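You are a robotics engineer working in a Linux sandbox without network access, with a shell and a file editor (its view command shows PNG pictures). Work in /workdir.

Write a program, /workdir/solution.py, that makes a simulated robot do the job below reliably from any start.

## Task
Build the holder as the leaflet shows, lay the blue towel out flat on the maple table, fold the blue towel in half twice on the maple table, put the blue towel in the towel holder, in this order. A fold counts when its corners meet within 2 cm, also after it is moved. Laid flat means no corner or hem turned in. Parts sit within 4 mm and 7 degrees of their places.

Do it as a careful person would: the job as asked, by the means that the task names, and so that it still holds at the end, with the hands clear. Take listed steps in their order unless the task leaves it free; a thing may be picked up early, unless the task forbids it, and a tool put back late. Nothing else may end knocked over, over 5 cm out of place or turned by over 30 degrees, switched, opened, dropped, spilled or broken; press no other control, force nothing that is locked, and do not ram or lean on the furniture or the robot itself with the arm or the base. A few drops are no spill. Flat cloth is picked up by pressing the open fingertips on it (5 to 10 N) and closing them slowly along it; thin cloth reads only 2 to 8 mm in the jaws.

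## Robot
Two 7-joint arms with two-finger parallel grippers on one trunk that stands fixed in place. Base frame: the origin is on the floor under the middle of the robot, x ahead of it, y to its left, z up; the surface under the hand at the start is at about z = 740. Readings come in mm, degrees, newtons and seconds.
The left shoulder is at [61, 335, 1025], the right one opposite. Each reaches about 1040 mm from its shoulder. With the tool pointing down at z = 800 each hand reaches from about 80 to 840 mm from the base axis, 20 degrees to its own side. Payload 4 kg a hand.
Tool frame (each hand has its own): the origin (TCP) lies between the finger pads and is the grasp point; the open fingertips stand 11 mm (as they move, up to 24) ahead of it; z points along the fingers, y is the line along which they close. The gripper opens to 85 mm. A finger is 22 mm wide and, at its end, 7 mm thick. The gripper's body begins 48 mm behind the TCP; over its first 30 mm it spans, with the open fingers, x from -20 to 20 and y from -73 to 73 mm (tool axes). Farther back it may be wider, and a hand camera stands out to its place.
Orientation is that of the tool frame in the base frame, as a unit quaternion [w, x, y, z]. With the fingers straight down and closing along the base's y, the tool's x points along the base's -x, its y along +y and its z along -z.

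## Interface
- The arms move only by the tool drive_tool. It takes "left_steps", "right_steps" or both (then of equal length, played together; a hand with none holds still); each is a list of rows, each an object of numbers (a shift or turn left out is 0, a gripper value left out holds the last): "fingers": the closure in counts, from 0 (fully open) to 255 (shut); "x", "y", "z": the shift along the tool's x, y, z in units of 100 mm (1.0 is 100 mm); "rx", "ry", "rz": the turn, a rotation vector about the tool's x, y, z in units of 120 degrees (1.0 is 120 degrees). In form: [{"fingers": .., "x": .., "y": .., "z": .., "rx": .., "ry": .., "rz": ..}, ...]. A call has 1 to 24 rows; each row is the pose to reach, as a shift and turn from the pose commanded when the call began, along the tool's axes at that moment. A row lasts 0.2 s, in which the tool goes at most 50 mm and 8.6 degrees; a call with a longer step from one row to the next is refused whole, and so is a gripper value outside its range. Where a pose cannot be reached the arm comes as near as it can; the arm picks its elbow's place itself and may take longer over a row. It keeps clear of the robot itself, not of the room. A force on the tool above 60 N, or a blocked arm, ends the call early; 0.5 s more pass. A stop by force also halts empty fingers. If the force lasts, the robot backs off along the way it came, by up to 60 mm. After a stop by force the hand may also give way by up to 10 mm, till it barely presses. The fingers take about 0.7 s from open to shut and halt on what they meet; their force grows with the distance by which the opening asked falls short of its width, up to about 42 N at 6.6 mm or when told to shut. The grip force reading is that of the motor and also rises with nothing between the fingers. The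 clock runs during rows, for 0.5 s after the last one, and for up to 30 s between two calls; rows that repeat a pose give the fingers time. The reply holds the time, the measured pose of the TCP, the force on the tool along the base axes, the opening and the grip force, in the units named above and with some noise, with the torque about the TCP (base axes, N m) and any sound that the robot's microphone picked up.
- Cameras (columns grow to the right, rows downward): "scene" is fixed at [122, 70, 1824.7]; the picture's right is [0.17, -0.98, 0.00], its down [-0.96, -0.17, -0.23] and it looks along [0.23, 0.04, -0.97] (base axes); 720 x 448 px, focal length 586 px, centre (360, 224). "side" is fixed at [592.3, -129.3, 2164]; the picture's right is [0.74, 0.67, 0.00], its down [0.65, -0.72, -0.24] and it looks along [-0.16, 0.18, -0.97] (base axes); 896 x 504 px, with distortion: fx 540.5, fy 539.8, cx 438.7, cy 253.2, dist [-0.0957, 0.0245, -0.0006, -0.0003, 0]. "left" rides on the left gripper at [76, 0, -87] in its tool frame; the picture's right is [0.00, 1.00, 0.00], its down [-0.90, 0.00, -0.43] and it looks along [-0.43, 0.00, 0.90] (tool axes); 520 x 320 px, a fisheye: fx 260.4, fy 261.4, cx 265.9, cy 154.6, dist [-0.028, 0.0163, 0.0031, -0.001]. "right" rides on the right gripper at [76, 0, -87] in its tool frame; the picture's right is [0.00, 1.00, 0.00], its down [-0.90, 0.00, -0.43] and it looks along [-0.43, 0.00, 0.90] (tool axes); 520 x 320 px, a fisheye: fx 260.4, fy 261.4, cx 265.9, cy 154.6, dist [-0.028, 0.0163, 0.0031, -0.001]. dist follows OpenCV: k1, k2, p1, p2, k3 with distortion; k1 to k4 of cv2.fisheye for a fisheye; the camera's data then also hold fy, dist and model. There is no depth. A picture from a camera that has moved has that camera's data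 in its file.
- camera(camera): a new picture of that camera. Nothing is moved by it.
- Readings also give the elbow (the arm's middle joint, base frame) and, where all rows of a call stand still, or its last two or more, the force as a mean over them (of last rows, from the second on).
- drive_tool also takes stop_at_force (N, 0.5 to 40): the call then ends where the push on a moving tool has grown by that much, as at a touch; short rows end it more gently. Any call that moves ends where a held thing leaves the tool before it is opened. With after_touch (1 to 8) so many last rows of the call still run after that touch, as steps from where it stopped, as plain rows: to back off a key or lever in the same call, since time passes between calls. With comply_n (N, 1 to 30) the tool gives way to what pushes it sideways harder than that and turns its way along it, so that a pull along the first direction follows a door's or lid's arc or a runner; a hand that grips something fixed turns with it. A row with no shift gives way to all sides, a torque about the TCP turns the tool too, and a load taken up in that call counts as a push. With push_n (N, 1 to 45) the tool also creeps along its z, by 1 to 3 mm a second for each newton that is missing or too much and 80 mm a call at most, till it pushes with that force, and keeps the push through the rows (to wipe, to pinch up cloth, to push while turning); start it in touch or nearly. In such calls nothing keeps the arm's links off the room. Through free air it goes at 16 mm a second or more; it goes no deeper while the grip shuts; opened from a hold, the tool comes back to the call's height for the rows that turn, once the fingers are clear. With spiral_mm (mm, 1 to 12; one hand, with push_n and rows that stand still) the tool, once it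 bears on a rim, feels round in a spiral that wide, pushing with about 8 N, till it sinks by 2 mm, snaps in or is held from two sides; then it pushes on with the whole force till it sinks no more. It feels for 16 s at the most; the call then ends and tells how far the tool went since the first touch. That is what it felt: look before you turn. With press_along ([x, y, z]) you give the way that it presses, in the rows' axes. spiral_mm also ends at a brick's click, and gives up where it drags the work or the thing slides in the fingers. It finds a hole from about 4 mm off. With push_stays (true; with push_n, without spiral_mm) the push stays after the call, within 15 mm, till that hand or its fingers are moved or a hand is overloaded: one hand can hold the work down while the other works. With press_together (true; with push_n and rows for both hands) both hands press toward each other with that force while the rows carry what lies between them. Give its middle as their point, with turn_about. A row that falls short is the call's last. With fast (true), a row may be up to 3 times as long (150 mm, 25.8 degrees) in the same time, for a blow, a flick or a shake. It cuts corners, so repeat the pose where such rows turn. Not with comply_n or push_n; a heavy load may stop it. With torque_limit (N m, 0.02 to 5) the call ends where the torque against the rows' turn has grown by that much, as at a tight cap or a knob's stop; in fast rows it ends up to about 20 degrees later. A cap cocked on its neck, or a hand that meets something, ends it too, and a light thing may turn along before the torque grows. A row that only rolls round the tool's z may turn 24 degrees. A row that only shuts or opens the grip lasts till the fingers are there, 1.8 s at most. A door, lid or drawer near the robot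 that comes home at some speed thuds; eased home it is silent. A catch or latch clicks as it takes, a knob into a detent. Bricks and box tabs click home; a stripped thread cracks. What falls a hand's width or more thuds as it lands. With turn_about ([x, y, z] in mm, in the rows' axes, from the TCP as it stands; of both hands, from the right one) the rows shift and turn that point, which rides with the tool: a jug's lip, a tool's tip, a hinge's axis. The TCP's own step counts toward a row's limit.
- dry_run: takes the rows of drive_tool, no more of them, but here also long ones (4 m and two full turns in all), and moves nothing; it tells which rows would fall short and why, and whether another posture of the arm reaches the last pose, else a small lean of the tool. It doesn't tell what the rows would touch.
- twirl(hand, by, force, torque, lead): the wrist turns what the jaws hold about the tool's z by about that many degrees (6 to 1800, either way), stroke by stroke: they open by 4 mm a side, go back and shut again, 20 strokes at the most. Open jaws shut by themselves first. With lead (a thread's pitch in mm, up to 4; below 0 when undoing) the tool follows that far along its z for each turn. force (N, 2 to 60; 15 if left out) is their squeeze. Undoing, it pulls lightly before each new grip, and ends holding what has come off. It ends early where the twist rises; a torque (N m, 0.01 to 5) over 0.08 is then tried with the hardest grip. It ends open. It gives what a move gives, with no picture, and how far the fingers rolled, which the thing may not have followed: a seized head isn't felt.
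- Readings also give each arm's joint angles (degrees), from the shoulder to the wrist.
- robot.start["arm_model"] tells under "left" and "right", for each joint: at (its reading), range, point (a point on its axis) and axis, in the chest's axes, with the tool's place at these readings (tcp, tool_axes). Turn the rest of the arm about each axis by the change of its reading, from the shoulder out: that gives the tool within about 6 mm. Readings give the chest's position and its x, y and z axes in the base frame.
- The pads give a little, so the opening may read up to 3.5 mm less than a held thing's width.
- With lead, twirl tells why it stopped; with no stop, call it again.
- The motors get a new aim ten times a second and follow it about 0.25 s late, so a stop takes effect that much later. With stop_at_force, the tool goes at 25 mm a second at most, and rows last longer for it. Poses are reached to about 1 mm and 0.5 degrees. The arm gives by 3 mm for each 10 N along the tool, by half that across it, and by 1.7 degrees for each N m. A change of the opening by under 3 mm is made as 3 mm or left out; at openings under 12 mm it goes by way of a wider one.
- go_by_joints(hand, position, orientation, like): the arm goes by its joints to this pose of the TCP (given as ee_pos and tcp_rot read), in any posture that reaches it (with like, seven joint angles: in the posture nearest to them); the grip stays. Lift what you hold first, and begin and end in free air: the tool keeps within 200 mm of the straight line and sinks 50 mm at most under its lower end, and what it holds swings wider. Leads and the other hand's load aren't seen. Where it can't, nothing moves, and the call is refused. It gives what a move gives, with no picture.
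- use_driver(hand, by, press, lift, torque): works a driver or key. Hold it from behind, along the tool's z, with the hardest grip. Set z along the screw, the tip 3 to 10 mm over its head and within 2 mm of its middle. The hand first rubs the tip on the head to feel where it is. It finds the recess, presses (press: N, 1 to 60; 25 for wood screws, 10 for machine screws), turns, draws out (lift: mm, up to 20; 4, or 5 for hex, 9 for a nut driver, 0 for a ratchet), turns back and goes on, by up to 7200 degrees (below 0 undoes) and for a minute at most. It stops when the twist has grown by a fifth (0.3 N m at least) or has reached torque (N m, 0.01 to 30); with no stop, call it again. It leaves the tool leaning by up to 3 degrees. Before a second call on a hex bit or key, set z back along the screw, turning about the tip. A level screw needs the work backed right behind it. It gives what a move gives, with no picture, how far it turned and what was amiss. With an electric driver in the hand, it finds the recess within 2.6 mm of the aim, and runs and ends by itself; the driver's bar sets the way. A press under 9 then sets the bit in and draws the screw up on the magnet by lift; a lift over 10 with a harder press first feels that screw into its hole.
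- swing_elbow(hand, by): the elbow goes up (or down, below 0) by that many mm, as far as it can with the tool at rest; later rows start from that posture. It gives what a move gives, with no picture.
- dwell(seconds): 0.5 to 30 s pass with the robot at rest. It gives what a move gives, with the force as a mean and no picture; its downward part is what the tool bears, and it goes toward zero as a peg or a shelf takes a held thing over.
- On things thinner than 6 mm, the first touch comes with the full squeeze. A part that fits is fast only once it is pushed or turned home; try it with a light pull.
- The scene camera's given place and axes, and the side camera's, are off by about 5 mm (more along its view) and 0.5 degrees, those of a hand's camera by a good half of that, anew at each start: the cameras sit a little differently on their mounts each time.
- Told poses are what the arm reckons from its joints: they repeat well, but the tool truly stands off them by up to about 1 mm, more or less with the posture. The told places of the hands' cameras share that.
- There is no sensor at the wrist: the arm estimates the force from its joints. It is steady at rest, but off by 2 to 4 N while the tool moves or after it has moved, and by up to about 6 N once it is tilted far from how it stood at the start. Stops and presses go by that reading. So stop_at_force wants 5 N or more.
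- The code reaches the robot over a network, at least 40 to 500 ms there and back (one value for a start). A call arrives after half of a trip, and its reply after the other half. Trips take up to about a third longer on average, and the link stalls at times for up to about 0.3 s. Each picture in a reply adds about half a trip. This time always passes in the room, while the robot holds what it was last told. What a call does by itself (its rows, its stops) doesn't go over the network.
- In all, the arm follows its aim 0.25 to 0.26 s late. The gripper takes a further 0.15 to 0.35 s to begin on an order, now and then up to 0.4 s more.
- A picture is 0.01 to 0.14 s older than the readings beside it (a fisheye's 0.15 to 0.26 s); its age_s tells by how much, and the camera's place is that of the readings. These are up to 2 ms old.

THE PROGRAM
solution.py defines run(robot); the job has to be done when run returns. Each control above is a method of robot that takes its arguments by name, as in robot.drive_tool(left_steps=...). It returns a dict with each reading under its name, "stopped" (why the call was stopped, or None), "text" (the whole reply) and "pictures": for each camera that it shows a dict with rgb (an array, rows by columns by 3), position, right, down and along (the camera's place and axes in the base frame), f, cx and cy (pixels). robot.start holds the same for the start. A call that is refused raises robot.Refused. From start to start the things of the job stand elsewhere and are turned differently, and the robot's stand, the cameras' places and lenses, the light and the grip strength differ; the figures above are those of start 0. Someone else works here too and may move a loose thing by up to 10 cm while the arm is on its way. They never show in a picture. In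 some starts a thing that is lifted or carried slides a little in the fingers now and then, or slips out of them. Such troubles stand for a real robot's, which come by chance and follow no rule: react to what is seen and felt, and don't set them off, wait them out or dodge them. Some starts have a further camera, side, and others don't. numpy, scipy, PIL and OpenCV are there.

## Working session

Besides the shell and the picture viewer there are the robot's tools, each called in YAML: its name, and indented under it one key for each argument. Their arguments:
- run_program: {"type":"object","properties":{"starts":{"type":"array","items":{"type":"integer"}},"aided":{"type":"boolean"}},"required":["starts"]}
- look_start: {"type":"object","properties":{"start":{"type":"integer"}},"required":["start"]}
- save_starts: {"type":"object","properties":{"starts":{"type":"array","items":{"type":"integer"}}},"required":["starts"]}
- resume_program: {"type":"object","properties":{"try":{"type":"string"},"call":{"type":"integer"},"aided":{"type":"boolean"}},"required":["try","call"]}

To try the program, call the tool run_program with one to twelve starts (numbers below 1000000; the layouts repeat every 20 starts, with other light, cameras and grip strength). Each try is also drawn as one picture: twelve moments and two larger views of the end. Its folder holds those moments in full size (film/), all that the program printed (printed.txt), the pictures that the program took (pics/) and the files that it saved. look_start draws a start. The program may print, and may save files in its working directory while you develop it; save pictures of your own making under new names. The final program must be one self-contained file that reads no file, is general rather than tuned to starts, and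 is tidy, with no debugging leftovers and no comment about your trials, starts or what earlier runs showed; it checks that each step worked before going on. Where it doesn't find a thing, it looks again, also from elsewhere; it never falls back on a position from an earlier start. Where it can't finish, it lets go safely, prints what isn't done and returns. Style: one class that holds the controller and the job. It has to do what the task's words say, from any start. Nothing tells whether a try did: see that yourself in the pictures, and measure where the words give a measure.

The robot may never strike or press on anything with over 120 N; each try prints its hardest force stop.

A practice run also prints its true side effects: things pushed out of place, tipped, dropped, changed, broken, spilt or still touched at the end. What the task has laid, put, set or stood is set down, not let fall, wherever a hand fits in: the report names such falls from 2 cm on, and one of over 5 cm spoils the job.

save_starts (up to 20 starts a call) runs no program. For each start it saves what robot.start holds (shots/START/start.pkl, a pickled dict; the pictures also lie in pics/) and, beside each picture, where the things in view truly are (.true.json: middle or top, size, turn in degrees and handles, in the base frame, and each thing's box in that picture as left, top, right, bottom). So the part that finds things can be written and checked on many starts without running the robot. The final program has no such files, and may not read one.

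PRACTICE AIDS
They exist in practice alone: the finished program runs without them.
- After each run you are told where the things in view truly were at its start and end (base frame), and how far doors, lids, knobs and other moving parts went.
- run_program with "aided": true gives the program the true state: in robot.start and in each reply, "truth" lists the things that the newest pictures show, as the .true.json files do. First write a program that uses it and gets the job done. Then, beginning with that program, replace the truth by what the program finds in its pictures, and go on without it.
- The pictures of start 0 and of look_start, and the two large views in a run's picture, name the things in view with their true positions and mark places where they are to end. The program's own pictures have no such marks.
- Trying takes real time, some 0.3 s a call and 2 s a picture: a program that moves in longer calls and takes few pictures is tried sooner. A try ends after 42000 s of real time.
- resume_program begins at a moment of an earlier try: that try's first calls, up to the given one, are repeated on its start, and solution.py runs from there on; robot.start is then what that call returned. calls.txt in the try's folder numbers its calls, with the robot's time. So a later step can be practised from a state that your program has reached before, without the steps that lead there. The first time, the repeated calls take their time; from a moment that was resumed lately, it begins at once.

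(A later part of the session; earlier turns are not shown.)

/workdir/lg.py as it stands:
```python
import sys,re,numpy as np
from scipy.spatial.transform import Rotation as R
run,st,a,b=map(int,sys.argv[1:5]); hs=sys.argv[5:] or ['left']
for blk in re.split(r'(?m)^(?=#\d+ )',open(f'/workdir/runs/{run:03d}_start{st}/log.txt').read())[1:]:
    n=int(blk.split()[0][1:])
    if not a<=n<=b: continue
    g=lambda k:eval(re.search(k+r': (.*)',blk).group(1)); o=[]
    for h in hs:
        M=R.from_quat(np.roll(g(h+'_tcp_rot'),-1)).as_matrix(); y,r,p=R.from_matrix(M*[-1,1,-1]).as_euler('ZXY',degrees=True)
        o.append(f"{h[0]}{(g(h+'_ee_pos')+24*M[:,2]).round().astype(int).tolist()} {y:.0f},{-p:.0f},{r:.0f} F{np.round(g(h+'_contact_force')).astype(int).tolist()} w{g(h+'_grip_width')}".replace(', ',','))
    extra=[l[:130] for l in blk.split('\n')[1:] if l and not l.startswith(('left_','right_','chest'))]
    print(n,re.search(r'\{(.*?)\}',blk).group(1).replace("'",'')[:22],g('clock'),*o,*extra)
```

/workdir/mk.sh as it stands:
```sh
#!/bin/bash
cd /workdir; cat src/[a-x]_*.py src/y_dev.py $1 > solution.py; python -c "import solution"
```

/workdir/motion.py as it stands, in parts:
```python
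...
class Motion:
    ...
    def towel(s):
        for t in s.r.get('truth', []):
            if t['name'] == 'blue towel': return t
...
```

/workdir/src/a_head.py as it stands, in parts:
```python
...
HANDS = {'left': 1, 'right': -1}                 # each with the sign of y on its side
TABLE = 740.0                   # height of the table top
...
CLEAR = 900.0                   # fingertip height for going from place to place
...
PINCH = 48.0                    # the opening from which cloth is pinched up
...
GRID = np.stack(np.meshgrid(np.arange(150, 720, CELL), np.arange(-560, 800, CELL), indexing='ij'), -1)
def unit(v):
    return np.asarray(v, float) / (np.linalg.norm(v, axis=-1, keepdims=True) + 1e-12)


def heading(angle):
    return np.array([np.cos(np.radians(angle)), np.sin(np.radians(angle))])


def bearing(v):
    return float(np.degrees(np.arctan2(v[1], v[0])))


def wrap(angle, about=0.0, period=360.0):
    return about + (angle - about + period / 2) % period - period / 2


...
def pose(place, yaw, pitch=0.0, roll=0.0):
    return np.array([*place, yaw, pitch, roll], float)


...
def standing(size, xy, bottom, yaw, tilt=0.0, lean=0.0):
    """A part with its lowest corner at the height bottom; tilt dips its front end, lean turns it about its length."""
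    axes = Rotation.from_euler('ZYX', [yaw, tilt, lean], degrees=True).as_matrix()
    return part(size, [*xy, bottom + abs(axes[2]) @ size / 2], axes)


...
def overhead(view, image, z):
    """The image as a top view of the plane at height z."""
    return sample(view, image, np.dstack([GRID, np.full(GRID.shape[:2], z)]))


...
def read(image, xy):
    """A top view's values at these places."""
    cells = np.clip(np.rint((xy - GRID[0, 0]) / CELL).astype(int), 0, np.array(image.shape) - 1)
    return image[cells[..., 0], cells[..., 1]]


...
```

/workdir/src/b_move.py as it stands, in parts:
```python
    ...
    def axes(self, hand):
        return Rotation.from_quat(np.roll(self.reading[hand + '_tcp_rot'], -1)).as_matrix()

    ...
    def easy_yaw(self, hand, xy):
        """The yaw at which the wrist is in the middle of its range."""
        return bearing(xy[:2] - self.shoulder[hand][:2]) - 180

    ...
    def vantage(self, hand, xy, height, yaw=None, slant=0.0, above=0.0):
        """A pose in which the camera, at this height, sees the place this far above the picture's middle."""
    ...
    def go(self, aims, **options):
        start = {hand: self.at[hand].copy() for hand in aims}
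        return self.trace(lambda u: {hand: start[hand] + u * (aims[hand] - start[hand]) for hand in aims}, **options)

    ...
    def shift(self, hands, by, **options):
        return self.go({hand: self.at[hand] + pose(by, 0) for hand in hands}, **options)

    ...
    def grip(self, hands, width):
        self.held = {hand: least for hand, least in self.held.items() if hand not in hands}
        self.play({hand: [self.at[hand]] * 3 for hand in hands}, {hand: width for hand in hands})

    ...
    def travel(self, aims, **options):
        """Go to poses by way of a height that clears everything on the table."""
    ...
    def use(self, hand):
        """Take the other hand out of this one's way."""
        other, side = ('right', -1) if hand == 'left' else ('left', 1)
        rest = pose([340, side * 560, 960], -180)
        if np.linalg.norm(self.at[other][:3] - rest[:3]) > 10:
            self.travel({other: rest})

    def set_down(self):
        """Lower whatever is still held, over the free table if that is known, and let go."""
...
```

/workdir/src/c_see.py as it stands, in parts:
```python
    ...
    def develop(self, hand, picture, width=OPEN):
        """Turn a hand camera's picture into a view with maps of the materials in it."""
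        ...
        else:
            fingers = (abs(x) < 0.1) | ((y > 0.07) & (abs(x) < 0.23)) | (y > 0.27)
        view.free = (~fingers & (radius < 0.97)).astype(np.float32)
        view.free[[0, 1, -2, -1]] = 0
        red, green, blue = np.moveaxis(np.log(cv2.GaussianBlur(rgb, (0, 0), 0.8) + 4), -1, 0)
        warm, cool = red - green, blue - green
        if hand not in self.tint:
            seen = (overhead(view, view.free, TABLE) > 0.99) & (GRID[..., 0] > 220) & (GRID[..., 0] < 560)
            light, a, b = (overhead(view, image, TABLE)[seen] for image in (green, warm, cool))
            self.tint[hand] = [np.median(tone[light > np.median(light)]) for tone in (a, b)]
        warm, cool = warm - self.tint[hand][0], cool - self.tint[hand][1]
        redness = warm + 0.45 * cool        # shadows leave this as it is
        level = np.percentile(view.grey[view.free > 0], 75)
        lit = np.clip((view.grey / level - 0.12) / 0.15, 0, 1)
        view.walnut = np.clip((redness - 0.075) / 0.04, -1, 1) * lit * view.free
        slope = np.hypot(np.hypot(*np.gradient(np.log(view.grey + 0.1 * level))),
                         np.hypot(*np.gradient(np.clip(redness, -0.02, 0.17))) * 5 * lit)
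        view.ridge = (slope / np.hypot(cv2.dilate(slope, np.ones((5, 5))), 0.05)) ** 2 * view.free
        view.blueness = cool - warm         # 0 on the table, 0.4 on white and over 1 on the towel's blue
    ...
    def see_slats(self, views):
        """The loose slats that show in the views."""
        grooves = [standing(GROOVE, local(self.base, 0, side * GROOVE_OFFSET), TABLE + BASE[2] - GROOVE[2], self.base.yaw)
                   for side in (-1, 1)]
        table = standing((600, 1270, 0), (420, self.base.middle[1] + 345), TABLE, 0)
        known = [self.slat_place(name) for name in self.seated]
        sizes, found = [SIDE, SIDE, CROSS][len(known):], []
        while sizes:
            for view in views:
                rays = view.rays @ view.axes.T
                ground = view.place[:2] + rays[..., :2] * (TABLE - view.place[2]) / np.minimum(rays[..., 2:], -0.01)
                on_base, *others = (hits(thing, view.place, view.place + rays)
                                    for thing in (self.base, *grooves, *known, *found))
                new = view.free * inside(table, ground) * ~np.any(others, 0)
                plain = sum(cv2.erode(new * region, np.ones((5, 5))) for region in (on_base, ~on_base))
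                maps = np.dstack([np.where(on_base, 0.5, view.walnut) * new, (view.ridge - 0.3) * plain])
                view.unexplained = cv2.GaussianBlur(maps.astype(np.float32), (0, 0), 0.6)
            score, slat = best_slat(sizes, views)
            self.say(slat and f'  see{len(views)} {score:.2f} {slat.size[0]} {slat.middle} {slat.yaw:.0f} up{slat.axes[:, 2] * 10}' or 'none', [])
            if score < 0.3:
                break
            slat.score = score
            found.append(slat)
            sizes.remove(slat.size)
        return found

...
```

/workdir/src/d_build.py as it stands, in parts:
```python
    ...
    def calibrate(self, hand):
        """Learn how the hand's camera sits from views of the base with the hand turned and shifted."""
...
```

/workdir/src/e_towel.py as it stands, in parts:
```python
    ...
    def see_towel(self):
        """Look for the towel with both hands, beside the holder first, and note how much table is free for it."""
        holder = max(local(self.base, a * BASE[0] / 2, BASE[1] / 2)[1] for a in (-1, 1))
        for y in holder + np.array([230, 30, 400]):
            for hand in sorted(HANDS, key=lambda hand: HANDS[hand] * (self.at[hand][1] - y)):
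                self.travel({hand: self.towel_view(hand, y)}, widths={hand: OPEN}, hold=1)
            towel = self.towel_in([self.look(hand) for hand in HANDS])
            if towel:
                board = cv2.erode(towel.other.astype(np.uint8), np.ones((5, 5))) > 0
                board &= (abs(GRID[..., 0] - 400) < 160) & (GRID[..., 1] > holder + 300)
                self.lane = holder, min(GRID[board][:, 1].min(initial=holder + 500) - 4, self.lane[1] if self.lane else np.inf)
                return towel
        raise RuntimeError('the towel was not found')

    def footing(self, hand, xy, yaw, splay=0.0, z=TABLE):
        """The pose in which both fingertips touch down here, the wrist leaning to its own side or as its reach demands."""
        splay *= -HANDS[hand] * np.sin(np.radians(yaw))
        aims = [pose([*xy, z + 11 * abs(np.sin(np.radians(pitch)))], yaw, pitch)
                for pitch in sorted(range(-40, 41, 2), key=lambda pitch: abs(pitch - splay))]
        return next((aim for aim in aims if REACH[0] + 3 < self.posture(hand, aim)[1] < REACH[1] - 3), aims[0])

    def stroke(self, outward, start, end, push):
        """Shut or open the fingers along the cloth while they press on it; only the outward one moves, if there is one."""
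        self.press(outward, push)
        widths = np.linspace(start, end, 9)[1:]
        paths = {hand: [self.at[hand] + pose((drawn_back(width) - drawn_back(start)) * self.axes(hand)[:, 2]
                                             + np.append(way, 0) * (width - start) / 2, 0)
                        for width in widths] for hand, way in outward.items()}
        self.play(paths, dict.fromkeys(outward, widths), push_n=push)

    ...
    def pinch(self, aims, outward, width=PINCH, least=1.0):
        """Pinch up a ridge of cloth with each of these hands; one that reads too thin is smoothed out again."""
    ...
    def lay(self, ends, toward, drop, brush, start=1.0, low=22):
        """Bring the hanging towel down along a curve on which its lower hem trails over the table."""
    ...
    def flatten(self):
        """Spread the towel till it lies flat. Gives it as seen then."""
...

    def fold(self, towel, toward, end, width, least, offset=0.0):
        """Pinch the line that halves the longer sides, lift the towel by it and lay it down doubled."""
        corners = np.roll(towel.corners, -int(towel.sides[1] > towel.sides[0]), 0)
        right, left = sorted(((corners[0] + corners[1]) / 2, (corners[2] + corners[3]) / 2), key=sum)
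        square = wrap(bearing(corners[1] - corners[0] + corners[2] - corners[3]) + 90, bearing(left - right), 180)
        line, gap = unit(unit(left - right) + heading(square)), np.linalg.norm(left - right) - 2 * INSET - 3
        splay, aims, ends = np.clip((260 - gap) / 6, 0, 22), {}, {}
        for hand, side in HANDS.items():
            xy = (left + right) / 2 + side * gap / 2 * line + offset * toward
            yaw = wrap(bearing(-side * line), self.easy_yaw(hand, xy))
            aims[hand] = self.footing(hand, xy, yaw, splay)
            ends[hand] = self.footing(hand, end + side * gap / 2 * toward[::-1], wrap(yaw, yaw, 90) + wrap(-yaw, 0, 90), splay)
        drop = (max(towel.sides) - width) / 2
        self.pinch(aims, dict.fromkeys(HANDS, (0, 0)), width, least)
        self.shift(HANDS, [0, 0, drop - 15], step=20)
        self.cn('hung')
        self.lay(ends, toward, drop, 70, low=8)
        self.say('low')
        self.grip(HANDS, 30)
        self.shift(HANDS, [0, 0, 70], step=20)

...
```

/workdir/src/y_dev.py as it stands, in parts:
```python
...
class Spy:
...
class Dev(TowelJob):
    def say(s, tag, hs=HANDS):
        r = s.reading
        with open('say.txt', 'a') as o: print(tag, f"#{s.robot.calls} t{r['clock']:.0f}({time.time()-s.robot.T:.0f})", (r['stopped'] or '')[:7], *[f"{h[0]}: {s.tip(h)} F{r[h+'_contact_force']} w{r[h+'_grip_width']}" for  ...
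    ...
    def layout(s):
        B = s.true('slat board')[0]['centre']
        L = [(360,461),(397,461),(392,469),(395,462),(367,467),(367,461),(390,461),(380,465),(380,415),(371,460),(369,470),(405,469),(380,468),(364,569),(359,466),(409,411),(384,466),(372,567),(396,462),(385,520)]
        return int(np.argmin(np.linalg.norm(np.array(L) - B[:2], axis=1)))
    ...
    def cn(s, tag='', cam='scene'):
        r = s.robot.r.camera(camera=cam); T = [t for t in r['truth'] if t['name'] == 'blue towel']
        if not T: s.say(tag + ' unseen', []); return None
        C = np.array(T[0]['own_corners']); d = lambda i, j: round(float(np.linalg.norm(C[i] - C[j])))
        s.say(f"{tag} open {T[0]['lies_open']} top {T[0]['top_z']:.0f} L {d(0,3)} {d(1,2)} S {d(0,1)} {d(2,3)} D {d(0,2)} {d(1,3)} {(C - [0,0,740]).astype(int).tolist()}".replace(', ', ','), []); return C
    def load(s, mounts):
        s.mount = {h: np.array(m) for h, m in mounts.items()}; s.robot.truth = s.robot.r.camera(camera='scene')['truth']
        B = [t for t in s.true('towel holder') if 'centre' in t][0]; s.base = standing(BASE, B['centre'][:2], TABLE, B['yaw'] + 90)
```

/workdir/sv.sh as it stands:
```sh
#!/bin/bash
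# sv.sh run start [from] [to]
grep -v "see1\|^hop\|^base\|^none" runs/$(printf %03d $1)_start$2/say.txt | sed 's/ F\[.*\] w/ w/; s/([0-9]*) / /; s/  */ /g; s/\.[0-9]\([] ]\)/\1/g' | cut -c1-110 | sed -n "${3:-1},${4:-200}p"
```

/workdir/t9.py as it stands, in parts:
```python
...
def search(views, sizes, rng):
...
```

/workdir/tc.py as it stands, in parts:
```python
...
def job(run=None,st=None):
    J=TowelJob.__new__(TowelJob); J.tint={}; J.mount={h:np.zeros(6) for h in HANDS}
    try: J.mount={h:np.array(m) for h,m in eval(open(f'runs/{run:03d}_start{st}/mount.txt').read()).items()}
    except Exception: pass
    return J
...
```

```bash
cd /workdir; cat > f2.py <<'E'
import re,sys,numpy as np
for run,sts in ((46,(108,109,111,114,115)),(47,(118,120,121,124,125,126,127))):
  for st in sts:
    L=open(f'runs/{run:03d}_start{st}/say.txt').read().split('\n'); C=None
    for i,l in enumerate(L):
        if l.startswith('SEE') and '|' in l: C=np.array(eval(re.search(r'(\[\[.*\]\])',l).group(1))); op=float(re.search(r'open (\S+)',l).group(1))
        if l.startswith('pinched') and C is not None and 0.45<op<0.55:
            r=[np.array(x.split(),float) for x in re.findall(r'[lr]: \[(.*?)\]',l)]; w=re.findall(r' w(\S+)',l)
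            print(run,st,'in top',round(r[1][1]-C[:2,1].mean(),1),'in lower',round(r[1][1]-C[2:,1].mean(),1),'gap',round(r[0][1]-r[1][1]),w,L[i+1][:4],re.findall(r'\[\[.*\]\]',L[i+1]))
E
python f2.py; python lg.py 47 119 182 190 left right | cut -c1-420; tail -3 runs/047_start127/say.txt | cut -c1-200; grep -n "FAILED" runs/047_start127/say.txt | cut -c1-200; ./sv.sh 47 127 | head -60
```

```text
46 108 in top 12.5 in lower 8.5 gap 167 ['5.3', '4.4'] hung ['[[411,-7,21],[381,4,27],[399,1,21],[407,-1,18]]']
46 109 in top 15.0 in lower 4.0 gap 164 ['3.7', '4.1'] hung ['[[404,37,19],[381,36,26],[393,39,21],[405,43,18]]']
46 111 in top 12.2 in lower 7.2 gap 167 ['3.6', '3.6'] hung ['[[419,17,19],[394,14,28],[400,19,13],[417,22,15]]']
46 114 in top 15.5 in lower 10.5 gap 165 ['3.2', '2.4'] hung ['[[408,27,21],[384,28,29],[360,64,1],[448,81,1]]']
46 115 in top 12.5 in lower 4.5 gap 166 ['4.9', '4.9'] hung ['[[419,-20,22],[379,-24,38],[403,-17,21],[418,-21,21]]']
47 118 in top 14.7 in lower 8.7 gap 166 ['4.3', '6.3'] hung ['[[405,1,29],[377,8,36],[384,9,28],[404,6,27]]']
47 120 in top 13.7 in lower 6.7 gap 164 ['3.6', '3.6'] hung ['[[394,38,26],[382,48,43],[354,79,1],[430,83,1]]']
47 121 in top 12.4 in lower 1.4 gap 166 ['3.2', '2.9'] SLIP []
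47 121 in top 17.2 in lower -6.8 gap 169 ['3.5', '2.9'] SLIP []
47 121 in top 139.4 in lower 113.9 gap 392 ['85.1', '3.8'] hung ['[[455,165,70],[315,140,103],[300,184,98],[422,188,56]]']
47 124 in top 12.9 in lower 0.9 gap 166 ['3.9', '3.6'] hung ['[[408,41,28],[385,52,40],[365,85,1],[442,98,1]]']
47 125 in top 13.9 in lower 6.9 gap 165 ['3.2', '3.2'] hung ['[[387,33,35],[378,33,37],[343,85,1],[452,101,1]]']
47 126 in top 9.4 in lower 6.9 gap 166 ['3.4', '3.0'] hung ['[[412,65,32],[366,85,44],[362,126,1],[446,131,1]]']
47 127 in top -34.1 in lower -292.1 gap 128 ['2.8', '2.5'] gap  []
47 127 in top 96.8 in lower 78.3 gap 2 ['3.9', '3.1'] hung ['[[539,115,27],[303,79,1],[303,118,1],[521,110,9]]']
182  363.5 l[517,245,818] -180,-0,0 F[0,1,0] w30.4 r[270,246,901] -0,0,-0 F[0,1,-1] w30.4 right joints allow a turn about the tool's z of: [0.0, -100.0]
183  365.3 l[517,245,818] -180,-0,0 F[0,1,0] w30.4 r[278,226,917] -21,-1,0 F[0,2,0] w85.1 right hand out of reach, approached as far as the arm can: row 3 (row 3: the arm would meet the other arm; short by 3.0 mm and 2.0 right joints allow a turn about the tool's z of: [270.0, -80.0]
184  369.2 l[517,245,818] -180,-0,0 F[0,1,-1] w30.4 r[282,214,926] -34,-2,-0 F[0,1,-3] w85.1 right hand out of reach, approached as far as the arm can: row 2 (row 2: the arm would meet the other arm; short by 5.0 mm and 3.0 right joints allow a turn about the tool's z of: [280.0, 0.0]
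185  370.0 l[517,245,818] -180,-0,0 F[0,1,-1] w30.4 r[282,214,927] -34,-2,-0 F[0,2,-2] w85.1 right hand out of reach, approached as far as the arm can: row 1 (row 1: the arm would meet the other arm; short by 10.0 mm and 8. right joints allow a turn about the tool's z of: [280.0, 0.0]
closed #254 t534(2486)  l: [521.6 128.6 742.8] F[-3.3, 2.6, 7.8] w5.9 r: [409.9 126.4 743.3] F[2.5, -3.4, 6.3] w3.1
pinched #255 t535(2502)  l: [520.8 128.4 778.2] F[-1.9, 1.3, -2.0] w3.9 r: [409.  126.3 779.3] F[1.0, -1.4, -0.8] w3.1
hung open 0.17 top 861 L 26 39 S 240 218 D 237 220 [[539,115,27],[303,79,1],[303,118,1],[521,110,9]] #256 t537(2517) 
21:FAILED RuntimeError('a hand could not get to its place') #115 t220(532) stopped l: [340.2 653.5 952.2] F[-0.8, -0.5, 1.1] w85.1 r: [ 343.8 -555.8  960.8] F[-0.6, 0.4, -0.9] w24.1
layout 7 #0 t0 
 see3 0.64 260 [379 505 781] 0 up[-0. -0 10. ] #33 t63 
 see3 0.44 236 [357 540 793] 1 up[-0 0 10. ] #33 t63 
 see3 0.48 260 [367 466 840] -180 up[-0. 0 10. ] #33 t63 
rim 11 #55 t116 stopped r: [ 361 -280 782] w10.1
swept 12 #58 t124 stopped r: [ 355 -298 770] w10.1
 see3 0.61 260 [379 465 782] 0 up[-0. -0 10. ] #71 t143 
 see3 0.51 236 [350 509 762] 0 up[ 0. -10. -0] #71 t143 
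rim 12 #80 t167 stopped l: [ 359 -120 783] w10.1
swept 12 #83 t174 l: [ 353 -102 771] w10.1
 see3 0.48 236 [551 713 792] 180 up[ 0 -9 -2. ] #97 t196 stopped
 see3 0.44 236 [354 745 782] -1 up[-0 -3 9] #106 t207 stopped
FAILED RuntimeError('a hand could not get to its place') #115 t220 stopped l: [340 653 952] w24.1
SEE p33 stray 13 sides [ 96. 159. 172. 155.] mid [371. 185.] | open 0.27 top 811 L 96 171 S 103 196 D 272 68 [
390 [366. 294.] 0.27 a-96 i174 [356. 76.] 0.40 a87 i177 #120 t229 
closed #126 t249 l: [339 559 959] w5.9
pinched #127 t251 l: [339 559. 959] w1.7
closed #132 t263 l: [353 279 742] w1.7
pinched #133 t266 l: [353. 280 779] w1.7
SLIPPED #136 t273 l: [352 279 738] w1.7
SEE p35 stray 38 sides [202. 135. 282. 136.] mid [371. 153.] | open 0.29 top 788 L 94 187 S 96 201 D 282 56 [[
390 [338. 292.] 0.72 a-78 i-168 [392. 38.] 0.40 a102 i-168 #148 t290 
closed #153 t303 l: [338 235 742] w4.8
pinched #154 t305 l: [338 234 779] w1.7
gap 298 #156 t313 l: [ 400 307 1023] w2.0
SEE p37 stray 56 sides [212. 226. 436. 206.] mid [475. 121.] | open 0.51 top 770 L 249 295 S 223 179 D 428 167
270 [350. 112.] 0.40 a-42 i48 [556. -76.] 0.67 a144 i54 #172 t342 
closed #177 t356 l: [386 94 742] w5.3
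pinched #178 t358 l: [386 95 777] w2.5
gap 178 #180 t363 l: [ 311. 157 1144] w2.5
SEE p39 stray 37 sides [374. 245. 356. 284.] mid [379. 120.] | open 0 top 767 L 354 320 S 211 276 D 456 367 [[
dragged #199 t406 l: [229 234 745] w0.0
SEE p41 stray 29 sides [374. 239. 389. 175.] mid [273. 100.] | open 0.73 top 756 L 383 316 S 198 201 D 419 360
390 [338. 314.] 0.93 a-78 i-168 [410. -56.] 0.61 a102 i-168 #206 t414 
closed #211 t426 l: [338. 256 741] w2.5
pinched #212 t429 l: [337 256 779. ] w2.5
gap 283 #214 t434 stopped l: [ 398 302 1022] w2.5
SEE p43 stray 5 sides [271. 388. 273. 390.] mid [394. 150.] | open 1 top 749 L 392 393 S 272 271 D 483 471 [[5
FLAT #230 t463 
closed #235 t483 l: [517 145 741] w5.9
pinched #236 t485 l: [516 145 779] w2.5
hung open 0.07 top 950 L 8 13 S 269 274 D 282 261 [[534,139,12],[266,163,14],[253,166,13],[526,140,12]] #237 t
low #240 t496 l: [516 205 749] w2.5
SEE p45 stray 3 sides [193. 139. 194. 140.] mid [464. 127.] | open 0.51 top 758 L 6 37 S 270 275 D 281 264 [[5
closed #254 t534 l: [521 128 742] w3.1
pinched #255 t535 l: [520 128 778] w3.1
hung open 0.17 top 861 L 26 39 S 240 218 D 237 220 [[539,115,27],[303,79,1],[303,118,1],[521,110,9]] #256 t537
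```

```bash
cd /workdir; grep -v "^hop\|^base" runs/047_start127/say.txt | sed -n 1,21p | cut -c1-120; ls runs/047_start127/*.pkl | xargs -n1 basename | tr '\n' ' '; python - <<'E'
import pickle,glob,cv2,numpy as np
fs=sorted(glob.glob('runs/047_start127/p*.pkl')); ims=[pickle.load(open(fs[i-1],'rb'))['rgb'][...,::-1] for i in (12,14,23,32,44,45)]
cv2.imwrite('v/a.png',np.vstack([np.hstack(ims[:3]),np.hstack(ims[3:])]))
E
```

```text
layout 7 #0 t0(0) 
  see1 0.71 260.0 [467.3 739.7 793.4] -1 up[-0.6 -5.9  8.1] #26 t52(116) 
  see1 0.70 260.0 [379.3 505.7 781.7] 0 up[-0.2 -0.3 10. ] #26 t52(116) 
  see1 0.73 236.0 [466.6 470.7 836.7] 1 up[-0.7  2.4  9.7] #26 t52(117) 
  see3 0.64 260.0 [379.4 505.6 781.1] 0 up[-0.  -0.2 10. ] #33 t63(143) 
  see3 0.44 236.0 [357.7 540.2 793.7] 1 up[-0.1  0.5 10. ] #33 t63(144) 
  see3 0.48 260.0 [367.5 466.1 840.8] -180 up[-0.   0.4 10. ] #33 t63(145) 
rim 11.9 #55 t116(270) stopped r: [ 361.7 -280.9  782.9] F[-0.7, -1.4, 0.9] w10.1
swept 12.3 #58 t124(293) stopped r: [ 355.4 -298.6  770.6] F[-0.9, 0.3, 1.1] w10.1
  see1 0.82 236.0 [390.1 471.9 815.1] -180 up[ -0.2  -0.5 -10. ] #64 t133(314) 
  see1 0.61 260.0 [392.3 504.8 770.1] -180 up[  0.  -10.    0.2] #64 t133(314) 
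  see3 0.61 260.0 [379.3 465.3 782.2] 0 up[-0.  -0.2 10. ] #71 t143(338) 
  see3 0.51 236.0 [350.9 509.3 762.8] 0 up[  0.  -10.   -0.1] #71 t143(339) 
rim 12.5 #80 t167(399) stopped l: [ 359.7 -120.1  783.5] F[-1.8, 0.8, 1.1] w10.1
swept 12.3 #83 t174(424)  l: [ 353.3 -102.9  771.2] F[-3.7, 0.0, 3.3] w10.1
  see1 0.58 236.0 [491.3 702.8 801.2] 178 up[-0.2  6.2  7.9] #88 t182(443) 
  see3 0.48 236.0 [551.5 713.7 792.1] 180 up[ 0.1 -9.8 -2. ] #97 t196(476) stopped
  see3 0.44 236.0 [354.8 745.5 782.6] -1 up[-0.6 -3.8  9.2] #106 t207(506) stopped
FAILED RuntimeError('a hand could not get to its place') #115 t220(532) stopped l: [340.2 653.5 952.2] F[-0.8, -0.5, 1.1
SEE p33 stray 13 sides [ 96. 159. 172. 155.] mid [371. 185.] | open 0.27 top 811 L 96 171 S 103 196 D 272 68 [[458,46,1]
390.0 [366. 294.] 0.27 a-96 i174 [356.  76.] 0.40 a87 i177 #120 t229(551) 
p001_right_findbase.pkl p002_right_findbase.pkl p003_right_calibrate.pkl p004_right_calibrate.pkl p005_right_calibrate.pkl p006_right_calibrate.pkl p007_left_findbase.pkl p008_left_calibrate.pkl p009_left_calibrate.pkl p010_left_calibrate.pkl p011_left_calibrate.pkl p012_left_findslat.pkl p013_left_inspect.pkl p014_left_inspect.pkl p015_left_inspect.pkl p016_left_approach.pkl p017_right_findbase.pkl p018_left_findslat.pkl p019_left_inspect.pkl p020_left_inspect.pkl p021_left_inspect.pkl p022_left_approach.pkl p023_left_findslat.pkl p024_left_inspect.pkl p025_left_inspect.pkl p026_left_inspect.pkl p027_left_inspect.pkl p028_left_inspect.pkl p029_left_inspect.pkl p030_left_inspect.pkl p031_left_inspect.pkl p032_left_seetowel.pkl p033_right_seetowel.pkl p034_left_seetowel.pkl p035_right_seetowel.pkl p036_left_seetowel.pkl p037_right_seetowel.pkl p038_left_seetowel.pkl p039_right_seetowel.pkl p040_left_seetowel.pkl p041_right_seetowel.pkl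 p042_left_seetowel.pkl p043_right_seetowel.pkl p044_left_seetowel.pkl p045_right_seetowel.pkl 
```

View /workdir/v/a.png

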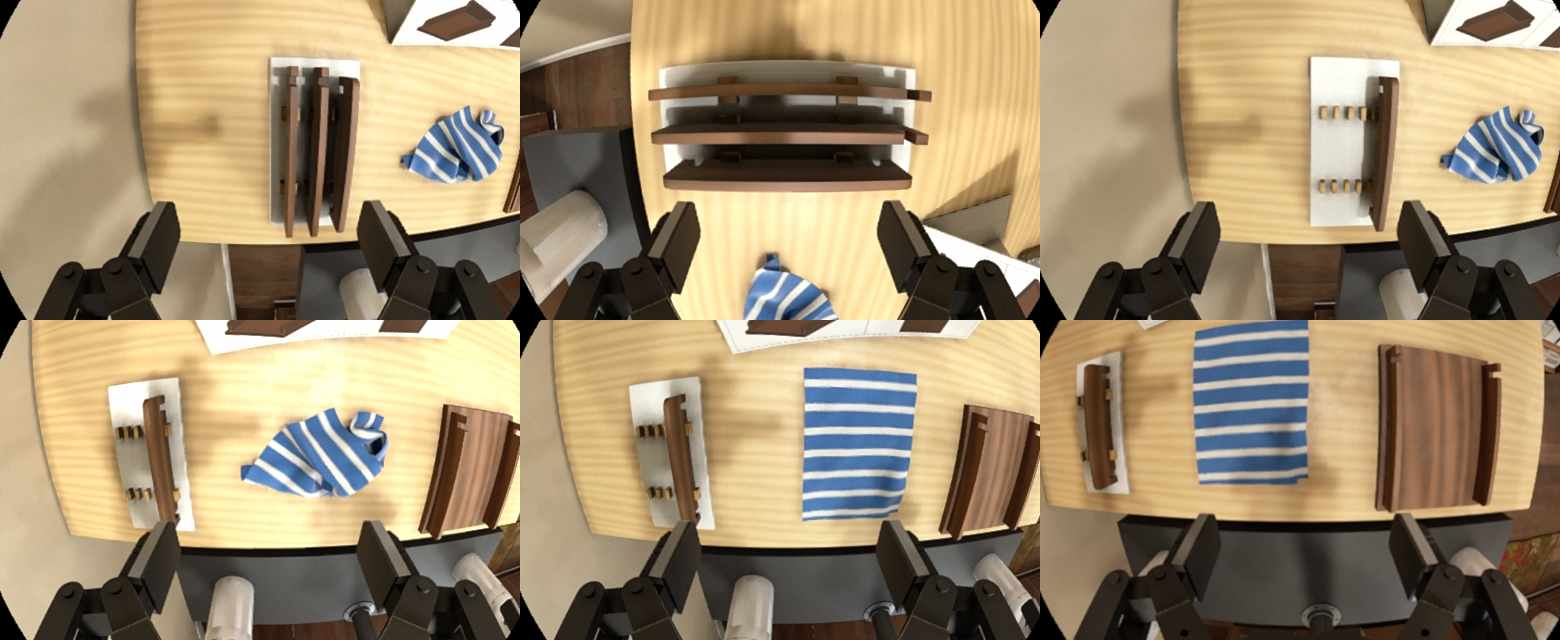

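```bash
cd /workdir; cat tc.py | head -30; cat > t17.py <<'E'
from tc import *
for d in sorted(glob.glob('runs/04[267]_start*')):
    out=[]
    for h in HANDS:
        fs=[f for f in sorted(glob.glob(d+'/p*.pkl')) if h in f]
        if not fs: continue
        run,st=d[5:8],d.split('start')[1]
        try: J=job(int(run),int(st))
        except Exception: continue
        c=pickle.load(open(fs[0],'rb')); v=J.develop(h,c); rgb=c['rgb'].astype(np.float32)
        seen=(overhead(v,v.free,TABLE)>0.99)&(GRID[...,0]>220)&(GRID[...,0]<560)
        P=overhead(v,rgb,TABLE)[seen]; br=P[P[:,1]>np.median(P[:,1])]
        out.append(f"{h[0]} tint {np.array(J.tint[h])*100} rgb {np.median(br,0).astype(int)} sat {np.mean(br.max(1)>250):.2f}")
    print(d[5:],*out)
E
python t17.py
```

```text
from vt import *
ns=build('a_head','b_move','c_see'); globals().update(ns)
def job(run=None,st=None):
    J=TowelJob.__new__(TowelJob); J.tint={}; J.mount={h:np.zeros(6) for h in HANDS}
    try: J.mount={h:np.array(m) for h,m in eval(open(f'runs/{run:03d}_start{st}/mount.txt').read()).items()}
    except Exception: pass
    return J
def top(view,rgb,z=742,xr=(170,640),yr=(-170,450),k=1.0):
    X,Y=np.meshgrid(np.arange(xr[1],xr[0],-1/k),np.arange(yr[1],yr[0],-1/k),indexing='ij')
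    return sample(view,rgb,np.dstack([X,Y,np.full(X.shape,z)]))
def show(J,views,rgbs,t,z=742,xr=(170,640),yr=(-170,450),k=1.0,true=None):
    X,Y=np.meshgrid(np.arange(xr[1],xr[0],-1/k),np.arange(yr[1],yr[0],-1/k),indexing='ij'); P=np.dstack([X,Y,np.full(X.shape,z)])
    W=[(sample(v,v.free,P)>0.99)*unit(v.place-P)[...,2]**30 for v in views]
    im=(sum(w[...,None]*sample(v,r[...,::-1].copy(),P) for v,r,w in zip(views,rgbs,W))/(sum(W)+1e-30)[...,None]).astype(np.uint8).copy()
    px=lambda p:(int(round((yr[1]-p[1])*k)),int(round((xr[1]-p[0])*k)))
    if t is not None:
        if t.stray<25: cv2.polylines(im,[np.array([px(p) for p in t.corners])],True,(0,255,255),1)
        for c in own_corners(t):
            if c.score<0.1: continue
            cv2.line(im,px(c.xy),px(c.xy+34*c.hems[0]),(0,0,255),1); cv2.line(im,px(c.xy),px(c.xy+42*c.hems[1]),(0,255,0),1)
            cv2.putText(im,f"{c.score*100:.0f}",px(c.xy-14*(c.hems[0]+c.hems[1])+[-4,14]),0,0.45,(0,0,0),1,cv2.LINE_AA)
        cv2.putText(im,f'stray {t.stray:.0f} '+' '.join(f'{d:.0f}' for d in np.linalg.norm(t.corners-np.roll(t.corners,1,0),axis=1)),(4,14),0,0.45,(0,0,0),1,cv2.LINE_AA)
    for p in (true if true is not None else []): cv2.circle(im,px(p),3,(255,0,255),1)
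    return im
042_start100 l tint [ 21.46199  -42.502052] rgb [229 184 118] sat 0.02 r tint [ 16.098995 -43.913616] rgb [197 167 107] sat 0.00
042_start101 l tint [ 13.23988  -34.700066] rgb [253 222 153] sat 0.56 r tint [ 16.350336 -36.7297  ] rgb [213 180 124] sat 0.00
042_start102 l tint [ 16.013857 -37.107357] rgb [223 189 129] sat 0.00 r tint [ 11.66567  -35.088127] rgb [183 162 113] sat 0.00
042_start103 l tint [ 16.432222 -37.980045] rgb [203 172 115] sat 0.00 r tint [ 19.703135 -39.407494] rgb [196 160 107] sat 0.00
042_start104 l tint [ 17.937061 -35.367073] rgb [189 157 108] sat 0.00 r tint [  7.8058705 -30.926859 ] rgb [206 190 138] sat 0.00
042_start105 l tint [ 19.094158 -35.521774] rgb [232 191 132] sat 0.01 r tint [ 18.388695 -36.215492] rgb [207 172 118] sat 0.00
042_start106 l tint [ 18.901613 -38.77467 ] rgb [235 194 129] sat 0.06 r tint [ 22.11531 -42.38007] rgb [205 164 106] sat 0.00
042_start107 l tint [ 12.700356 -33.28643 ] rgb [206 181 128] sat 0.00 r tint [ 17.148117 -38.39807 ] rgb [201 170 115] sat 0.00
046_start108 l tint [ 20.866049 -35.366337] rgb [186 150 104] sat 0.00 r tint [ 18.453682 -33.28241 ] rgb [214 178 126] sat 0.03
046_start109 l tint [ 14.084001 -30.16748 ] rgb [235 205 150] sat 0.06 r tint [ 13.565167 -31.811792] rgb [222 193 140] sat 0.00
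046_start110 l tint [ 13.373388 -31.152212] rgb [214 187 135] sat 0.00 r tint [ 14.956984 -32.70689 ] rgb [204 175 126] sat 0.00
046_start111 l tint [ 16.416927 -36.4567  ] rgb [228 193 132] sat 0.00 r tint [ 22.018862 -41.13708 ] rgb [232 185 121] sat 0.00
046_start112 l tint [ 15.295729 -32.194496] rgb [207 177 127] sat 0.00 r tint [ 15.783898 -33.367836] rgb [232 197 140] sat 0.01
046_start113 l tint [ 15.077233 -33.58923 ] rgb [228 196 137] sat 0.01 r tint [ 12.361834 -32.470104] rgb [193 170 122] sat 0.00
046_start114 l tint [ 13.916874 -33.49651 ] rgb [229 199 141] sat 0.00 r tint [ 11.940929 -32.467667] rgb [239 212 152] sat 0.20
046_start115 l tint [ 14.085457 -33.956432] rgb [194 169 119] sat 0.00 r tint [ 11.6716385 -32.83689  ] rgb [193 171 122] sat 0.00
047_start116 l tint [ 18.017447 -34.560387] rgb [199 165 116] sat 0.00 r tint [ 21.870794 -36.557255] rgb [200 161 113] sat 0.00
047_start117 l tint [ 15.960195 -31.562632] rgb [218 186 133] sat 0.00 r tint [ 14.844168 -31.471697] rgb [206 177 128] sat 0.00
047_start118 l tint [  5.8670573 -28.12569  ] rgb [245 231 172] sat 0.32 r tint [ 13.520309 -32.69692 ] rgb [250 217 156] sat 0.50
047_start119 l tint [ 15.316372 -37.301136] rgb [206 176 119] sat 0.00 r tint [ 11.735918 -34.969555] rgb [213 190 132] sat 0.00
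047_start120 l tint [ 22.70811  -39.762558] rgb [178 141  93] sat 0.00 r tint [ 21.845087 -41.56808 ] rgb [190 152  99] sat 0.00
047_start121 l tint [ 16.666327 -35.73297 ] rgb [194 164 113] sat 0.00 r tint [ 15.029438 -34.26844 ] rgb [193 165 116] sat 0.00
047_start122 l tint [ 13.681893 -30.000523] rgb [226 196 144] sat 0.00 r tint [ 10.727495 -28.808296] rgb [240 215 159] sat 0.07
047_start123 l tint [ 15.925525 -36.45481 ] rgb [190 161 110] sat 0.00 r tint [ 18.500847 -35.57137 ] rgb [252 209 145] sat 0.69
047_start124 l tint [  9.675754 -26.467901] rgb [212 192 146] sat 0.00 r tint [  6.0582385 -23.280935 ] rgb [196 184 145] sat 0.00
047_start125 l tint [ 23.03771  -35.315235] rgb [194 153 106] sat 0.00 r tint [ 18.923388 -35.59771 ] rgb [176 144 101] sat 0.00
047_start126 l tint [ 14.487353 -33.945633] rgb [241 207 145] sat 0.39 r tint [ 16.563725 -38.390408] rgb [189 160 109] sat 0.00
047_start127 l tint [  0.6995931 -27.96713  ] rgb [254 253 189] sat 0.96 r tint [ 16.155634 -32.85261 ] rgb [203 172 123] sat 0.00
```

```bash
cd /workdir; python - <<'E'
def sub(f,a,b):
    s=open(f).read(); assert s.count(a)==1,(f,a,s.count(a)); open(f,'w').write(s.replace(a,b))
B='src/b_move.py'; T='src/e_towel.py'; C='src/c_see.py'
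sub(C,"""            light, a, b = (overhead(view, image, TABLE)[seen] for image in (green, warm, cool))
            self.tint[hand] = [np.median(tone[light > np.median(light)]) for tone in (a, b)]
""","""            seen &= overhead(view, cv2.dilate(rgb.max(2), np.ones((3, 3))), TABLE) < 250
            light, a, b = (overhead(view, image, TABLE)[seen] for image in (red, warm, cool))
            self.tint[hand] = [np.median(tone[light > np.percentile(light, 70)]) for tone in (a, b)]
""")
sub(C,"table = standing((600, 1270, 0), (420, self.base.middle[1] + 345), TABLE, 0)","table = standing((600, 1110, 0), (420, self.base.middle[1] + 305), TABLE, 0)")
sub(T,"""        for y in holder + np.array([230, 30, 400]):
""","""        apart = max(0, 300 - (self.at['left'] - self.at['right'])[1]) / 2
        if apart:
            self.travel({hand: self.at[hand] + pose([0, side * apart, max(0, CLEAR - self.at[hand][2])], 0)
                         for hand, side in HANDS.items()})
        for y in holder + np.array([230, 30, 400]):
""")
sub(T,"widths = np.linspace(start, end, 9)[1:]","widths = np.interp(np.arange(1, 12), [0, 8], [start, end])")
s=open(T).read(); a=s.index('    def fold(')
s=s[:a]+'''    def fold(self, towel, toward, end, spots, least):
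        """Pinch the line across the towel's middle at these distances from its ends, lift it and lay the towel down doubled."""
        corners = np.roll(towel.corners, int(abs(unit(towel.corners[1] - towel.corners[0]) @ toward) < 0.7), 0)
        right, left = sorted(((corners[0] + corners[1]) / 2, (corners[2] + corners[3]) / 2), key=sum)
        length = (corners[1] - corners[0] + corners[2] - corners[3]) / 2
        line = unit(unit(left - right) + heading(wrap(bearing(length) + 90, bearing(left - right), 180)))
        offsets = {hand: HANDS[hand] * (np.linalg.norm(left - right) / 2 - inset) for hand, inset in spots.items()}
        splay = np.clip((260 - np.ptp(list(offsets.values()))) / 6, 0, 20) * (len(spots) - 1)
        aims, ends = {}, {}
        for hand, offset in offsets.items():
            xy = (left + right) / 2 + offset * line
            yaw = wrap(bearing(-HANDS[hand] * line), self.easy_yaw(hand, xy), 180 * len(spots))
            aims[hand] = self.footing(hand, xy, yaw, splay)
            ends[hand] = self.footing(hand, end + offset * toward[::-1], 90 * round(yaw / 90), splay)
            if toward[1] and splay:
                aims[hand][4] = ends[hand][4] = splay
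                aims[hand][2] = ends[hand][2] = TABLE + 11 * np.sin(np.radians(splay))
        drop = (np.linalg.norm(length) - PINCH) / 2
        self.pinch(aims, dict.fromkeys(aims, (0, 0)), PINCH, least)
        self.shift(aims, [0, 0, drop - 15], step=20)
        self.cn('hung')
        self.lay(ends, toward, drop, 70, low=8)
        self.say('low')
        self.grip(aims, 30)
        self.shift(aims, [0, 0, 70], step=20)

    def relay(self, towel, outward, along, width, inset, moving):
        hand = 'right'
        edge = max((towel.corners + np.roll(towel.corners, -1, 0)) / 2, key=lambda middle: middle @ outward)
        way = unit(edge - towel.middle)
        xy = edge - inset * way; drop = 195 - inset - (0 if along else width / 2)
        yaw = wrap(bearing(way) + 90 * (not along), self.easy_yaw(hand, xy), 180)
        end = self.footing(hand, np.array([400, np.mean(self.lane) + 85]), 90 * round(yaw / 90))
        self.use(hand)
        self.pinch({hand: self.footing(hand, xy, yaw)}, {hand: way * moving}, width)
        self.shift([hand], [0, 0, drop + 20], step=20)
        self.cn('hung', 'side' if 'side' in self.robot.start['pictures'] else 'scene')
        self.go({'left': self.vantage('left', self.at[hand][:2] + [0, -150], 1000, -260, 55)}, hold=1) if 0 else None
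        self.lay({hand: end}, outward, drop, 45, low=10)
        self.cn('laid'); self.say('w', [hand])
        self.held = {}
        self.go({hand: end + pose([0, 0, 3], 0)}, step=6)
        self.stroke({hand: outward * (not along)}, 0, width + 4, 4)
        self.shift([hand], [0, 0, 70], step=20)
'''
open(T,'w').write(s)
E
cat > e34.py <<'E'
def run(robot):
    J = Dev(Spy(robot)); k = J.layout(); J.say(f'layout {k}', []); J.moves = 6
    try:
        J.calibrate('right'); J.calibrate('left'); open('mount.txt', 'w').write(repr({h: m.tolist() for h, m in J.mount.items()}))
        t = J.flatten(); J.say('FLAT', [])
        J.fold(t, np.array([1., 0]), np.array([465, t.middle[1]]), {'left': 13.5, 'right': 13.5}, 1.0); t = J.see_towel()
        spots = {'right': 68} if k % 2 else {'left': 13, 'right': 28}
        if k % 2: J.use('right')
        J.say(f'VARIANT {spots}', [])
        J.fold(t, np.array([0, 1.]), np.array([t.middle[0], np.mean(J.lane) + 95]), spots, 1.0); t = J.see_towel()
        J.say('FOLDED', [])
        V = [(True, 48, 14, 0), (False, 32, 10, 0), (True, 32, 14, 0), (False, 48, 18, 1)]
        for i in range(3):
            v = V[(k // 2 + i) % 4]; J.say(f'VARIANT {v}', [])
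            try: J.relay(t, np.array([0, 1.]), *v)
            except InterruptedError: J.say('SLIPPED'); J.set_down()
            t = J.see_towel()
    except (RuntimeError, InterruptedError) as e: J.say(f'FAILED {e!r}'); print('FAILED', e)
E
cat > m2.py <<'E'
def run(robot):
    J = Dev(Spy(robot)); k = J.layout(); J.moves = 3; J.calibrate('right'); J.calibrate('left'); t = J.see_towel()
    J.fold(t, np.array([1., 0]), np.array([465, t.middle[1]]), {'left': 13.5, 'right': 13.5}, 1.0); print(J.at)
    for spots in ({'right': 68}, {'left': 13, 'right': 28}):
        robot.towel = standing((390, 135, 2), (400, t.middle[1]), 740, 90); t = J.see_towel()
        J.fold(t, np.array([0, 1.]), np.array([t.middle[0], np.mean(J.lane) + 95]), spots, 1.0); print(J.at, [J.axes(h)[:, 2] for h in HANDS])
    robot.towel = standing((195, 135, 2), (400, t.middle[1]), 740, 90); t = J.see_towel()
    for v in [(True, 48, 14, 0), (False, 32, 10, 0)]: J.relay(t, np.array([0, 1.]), *v); print(J.at)
    open('/workdir/v/m.txt', 'w').write('done')
E
tail -12 mock.py; ./mk.sh m2.py; timeout 250 python mock.py 13 2>&1 | tail -30 | cut -c1-1500; sed -i 's/04\[267\]_start\*/04[27]_start1[012][178]/' t17.py; python t17.py
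```

```text
            if P.size==S.SIDE: im[S.inside(S.standing((12,10,1),S.local(P,110),0,P.yaw),G)]=[40,25,15]
            if P.size==S.BASE:
                for sg in (1,-1): im[S.inside(S.standing(S.GROOVE,S.local(P,0,sg*98),0,P.yaw),G)]=[40,22,15]
        return {'truth':s.truth(),'pictures':{camera:dict(rgb=im.astype(np.uint8),position=o,right=A[:,0],down=A[:,1],along=A[:,2],f=260,fy=260,cx=260,cy=160,dist=[0,0,0,0])}}
os.makedirs('/tmp/mock',exist_ok=True); os.chdir('/tmp/mock')
for n in sys.argv[1:]:
    m=Mock(int(n)); out=io.StringIO()
    try:
        with contextlib.redirect_stdout(out): S.run(m)
    except Exception: out.write('CRASH '+traceback.format_exc()[-900:])
    L=out.getvalue().split('\n'); bad=[i for i,l in enumerate(L) if 'CRASH' in l]
    print(n,'t',round(m.t),'calls',m.calls,'pics',m.pics,*(L if os.environ.get('V') else [l for l in L if 'MOCK' in l or 'FAIL' in l or 'ot done' in l][:4]+(L[bad[0]:] if bad else [])),sep='\n' if bad or os.environ.get('V') else ' ')
13
t
159
calls
71
pics
22
CRASH Traceback (most recent call last):
  File "/workdir/mock.py", line 80, in <module>
    with contextlib.redirect_stdout(out): S.run(m)
                                          ~~~~~^^^
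  File "/workdir/solution.py", line 1235, in run
    for v in [(True, 48, 14, 0), (False, 32, 10, 0)]: J.relay(t, np.array([0, 1.]), *v); print(J.at)
                                                      ~~~~~~~^^^^^^^^^^^^^^^^^^^^^^^^^^
  File "/workdir/solution.py", line 1164, in relay
    self.cn('hung', 'side' if 'side' in self.robot.start['pictures'] else 'scene')
                                        ~~~~~~~~~~~~~~~~^^^^^^^^^^^^
KeyError: 'pictures'

042_start101 l tint [ 18.873533 -37.372734] rgb [253 222 153] sat 0.56 r tint [ 14.901711 -35.054203] rgb [213 180 124] sat 0.00
042_start107 l tint [ 11.716442 -32.92462 ] rgb [206 181 128] sat 0.00 r tint [ 16.411724 -37.393997] rgb [201 170 115] sat 0.00
047_start117 l tint [ 14.550692 -30.83292 ] rgb [218 186 133] sat 0.00 r tint [ 14.038428 -30.52338 ] rgb [206 177 128] sat 0.00
047_start118 l tint [  7.467228 -30.679169] rgb [245 231 172] sat 0.32 r tint [ 15.935631 -37.61274 ] rgb [250 217 156] sat 0.50
047_start121 l tint [ 15.953743 -35.490425] rgb [194 164 113] sat 0.00 r tint [ 14.51124 -33.50638] rgb [193 165 116] sat 0.00
047_start127 l tint [ 24.094675 -22.736996] rgb [254 253 189] sat 0.96 r tint [ 15.465057 -31.874176] rgb [203 172 123] sat 0.00
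```

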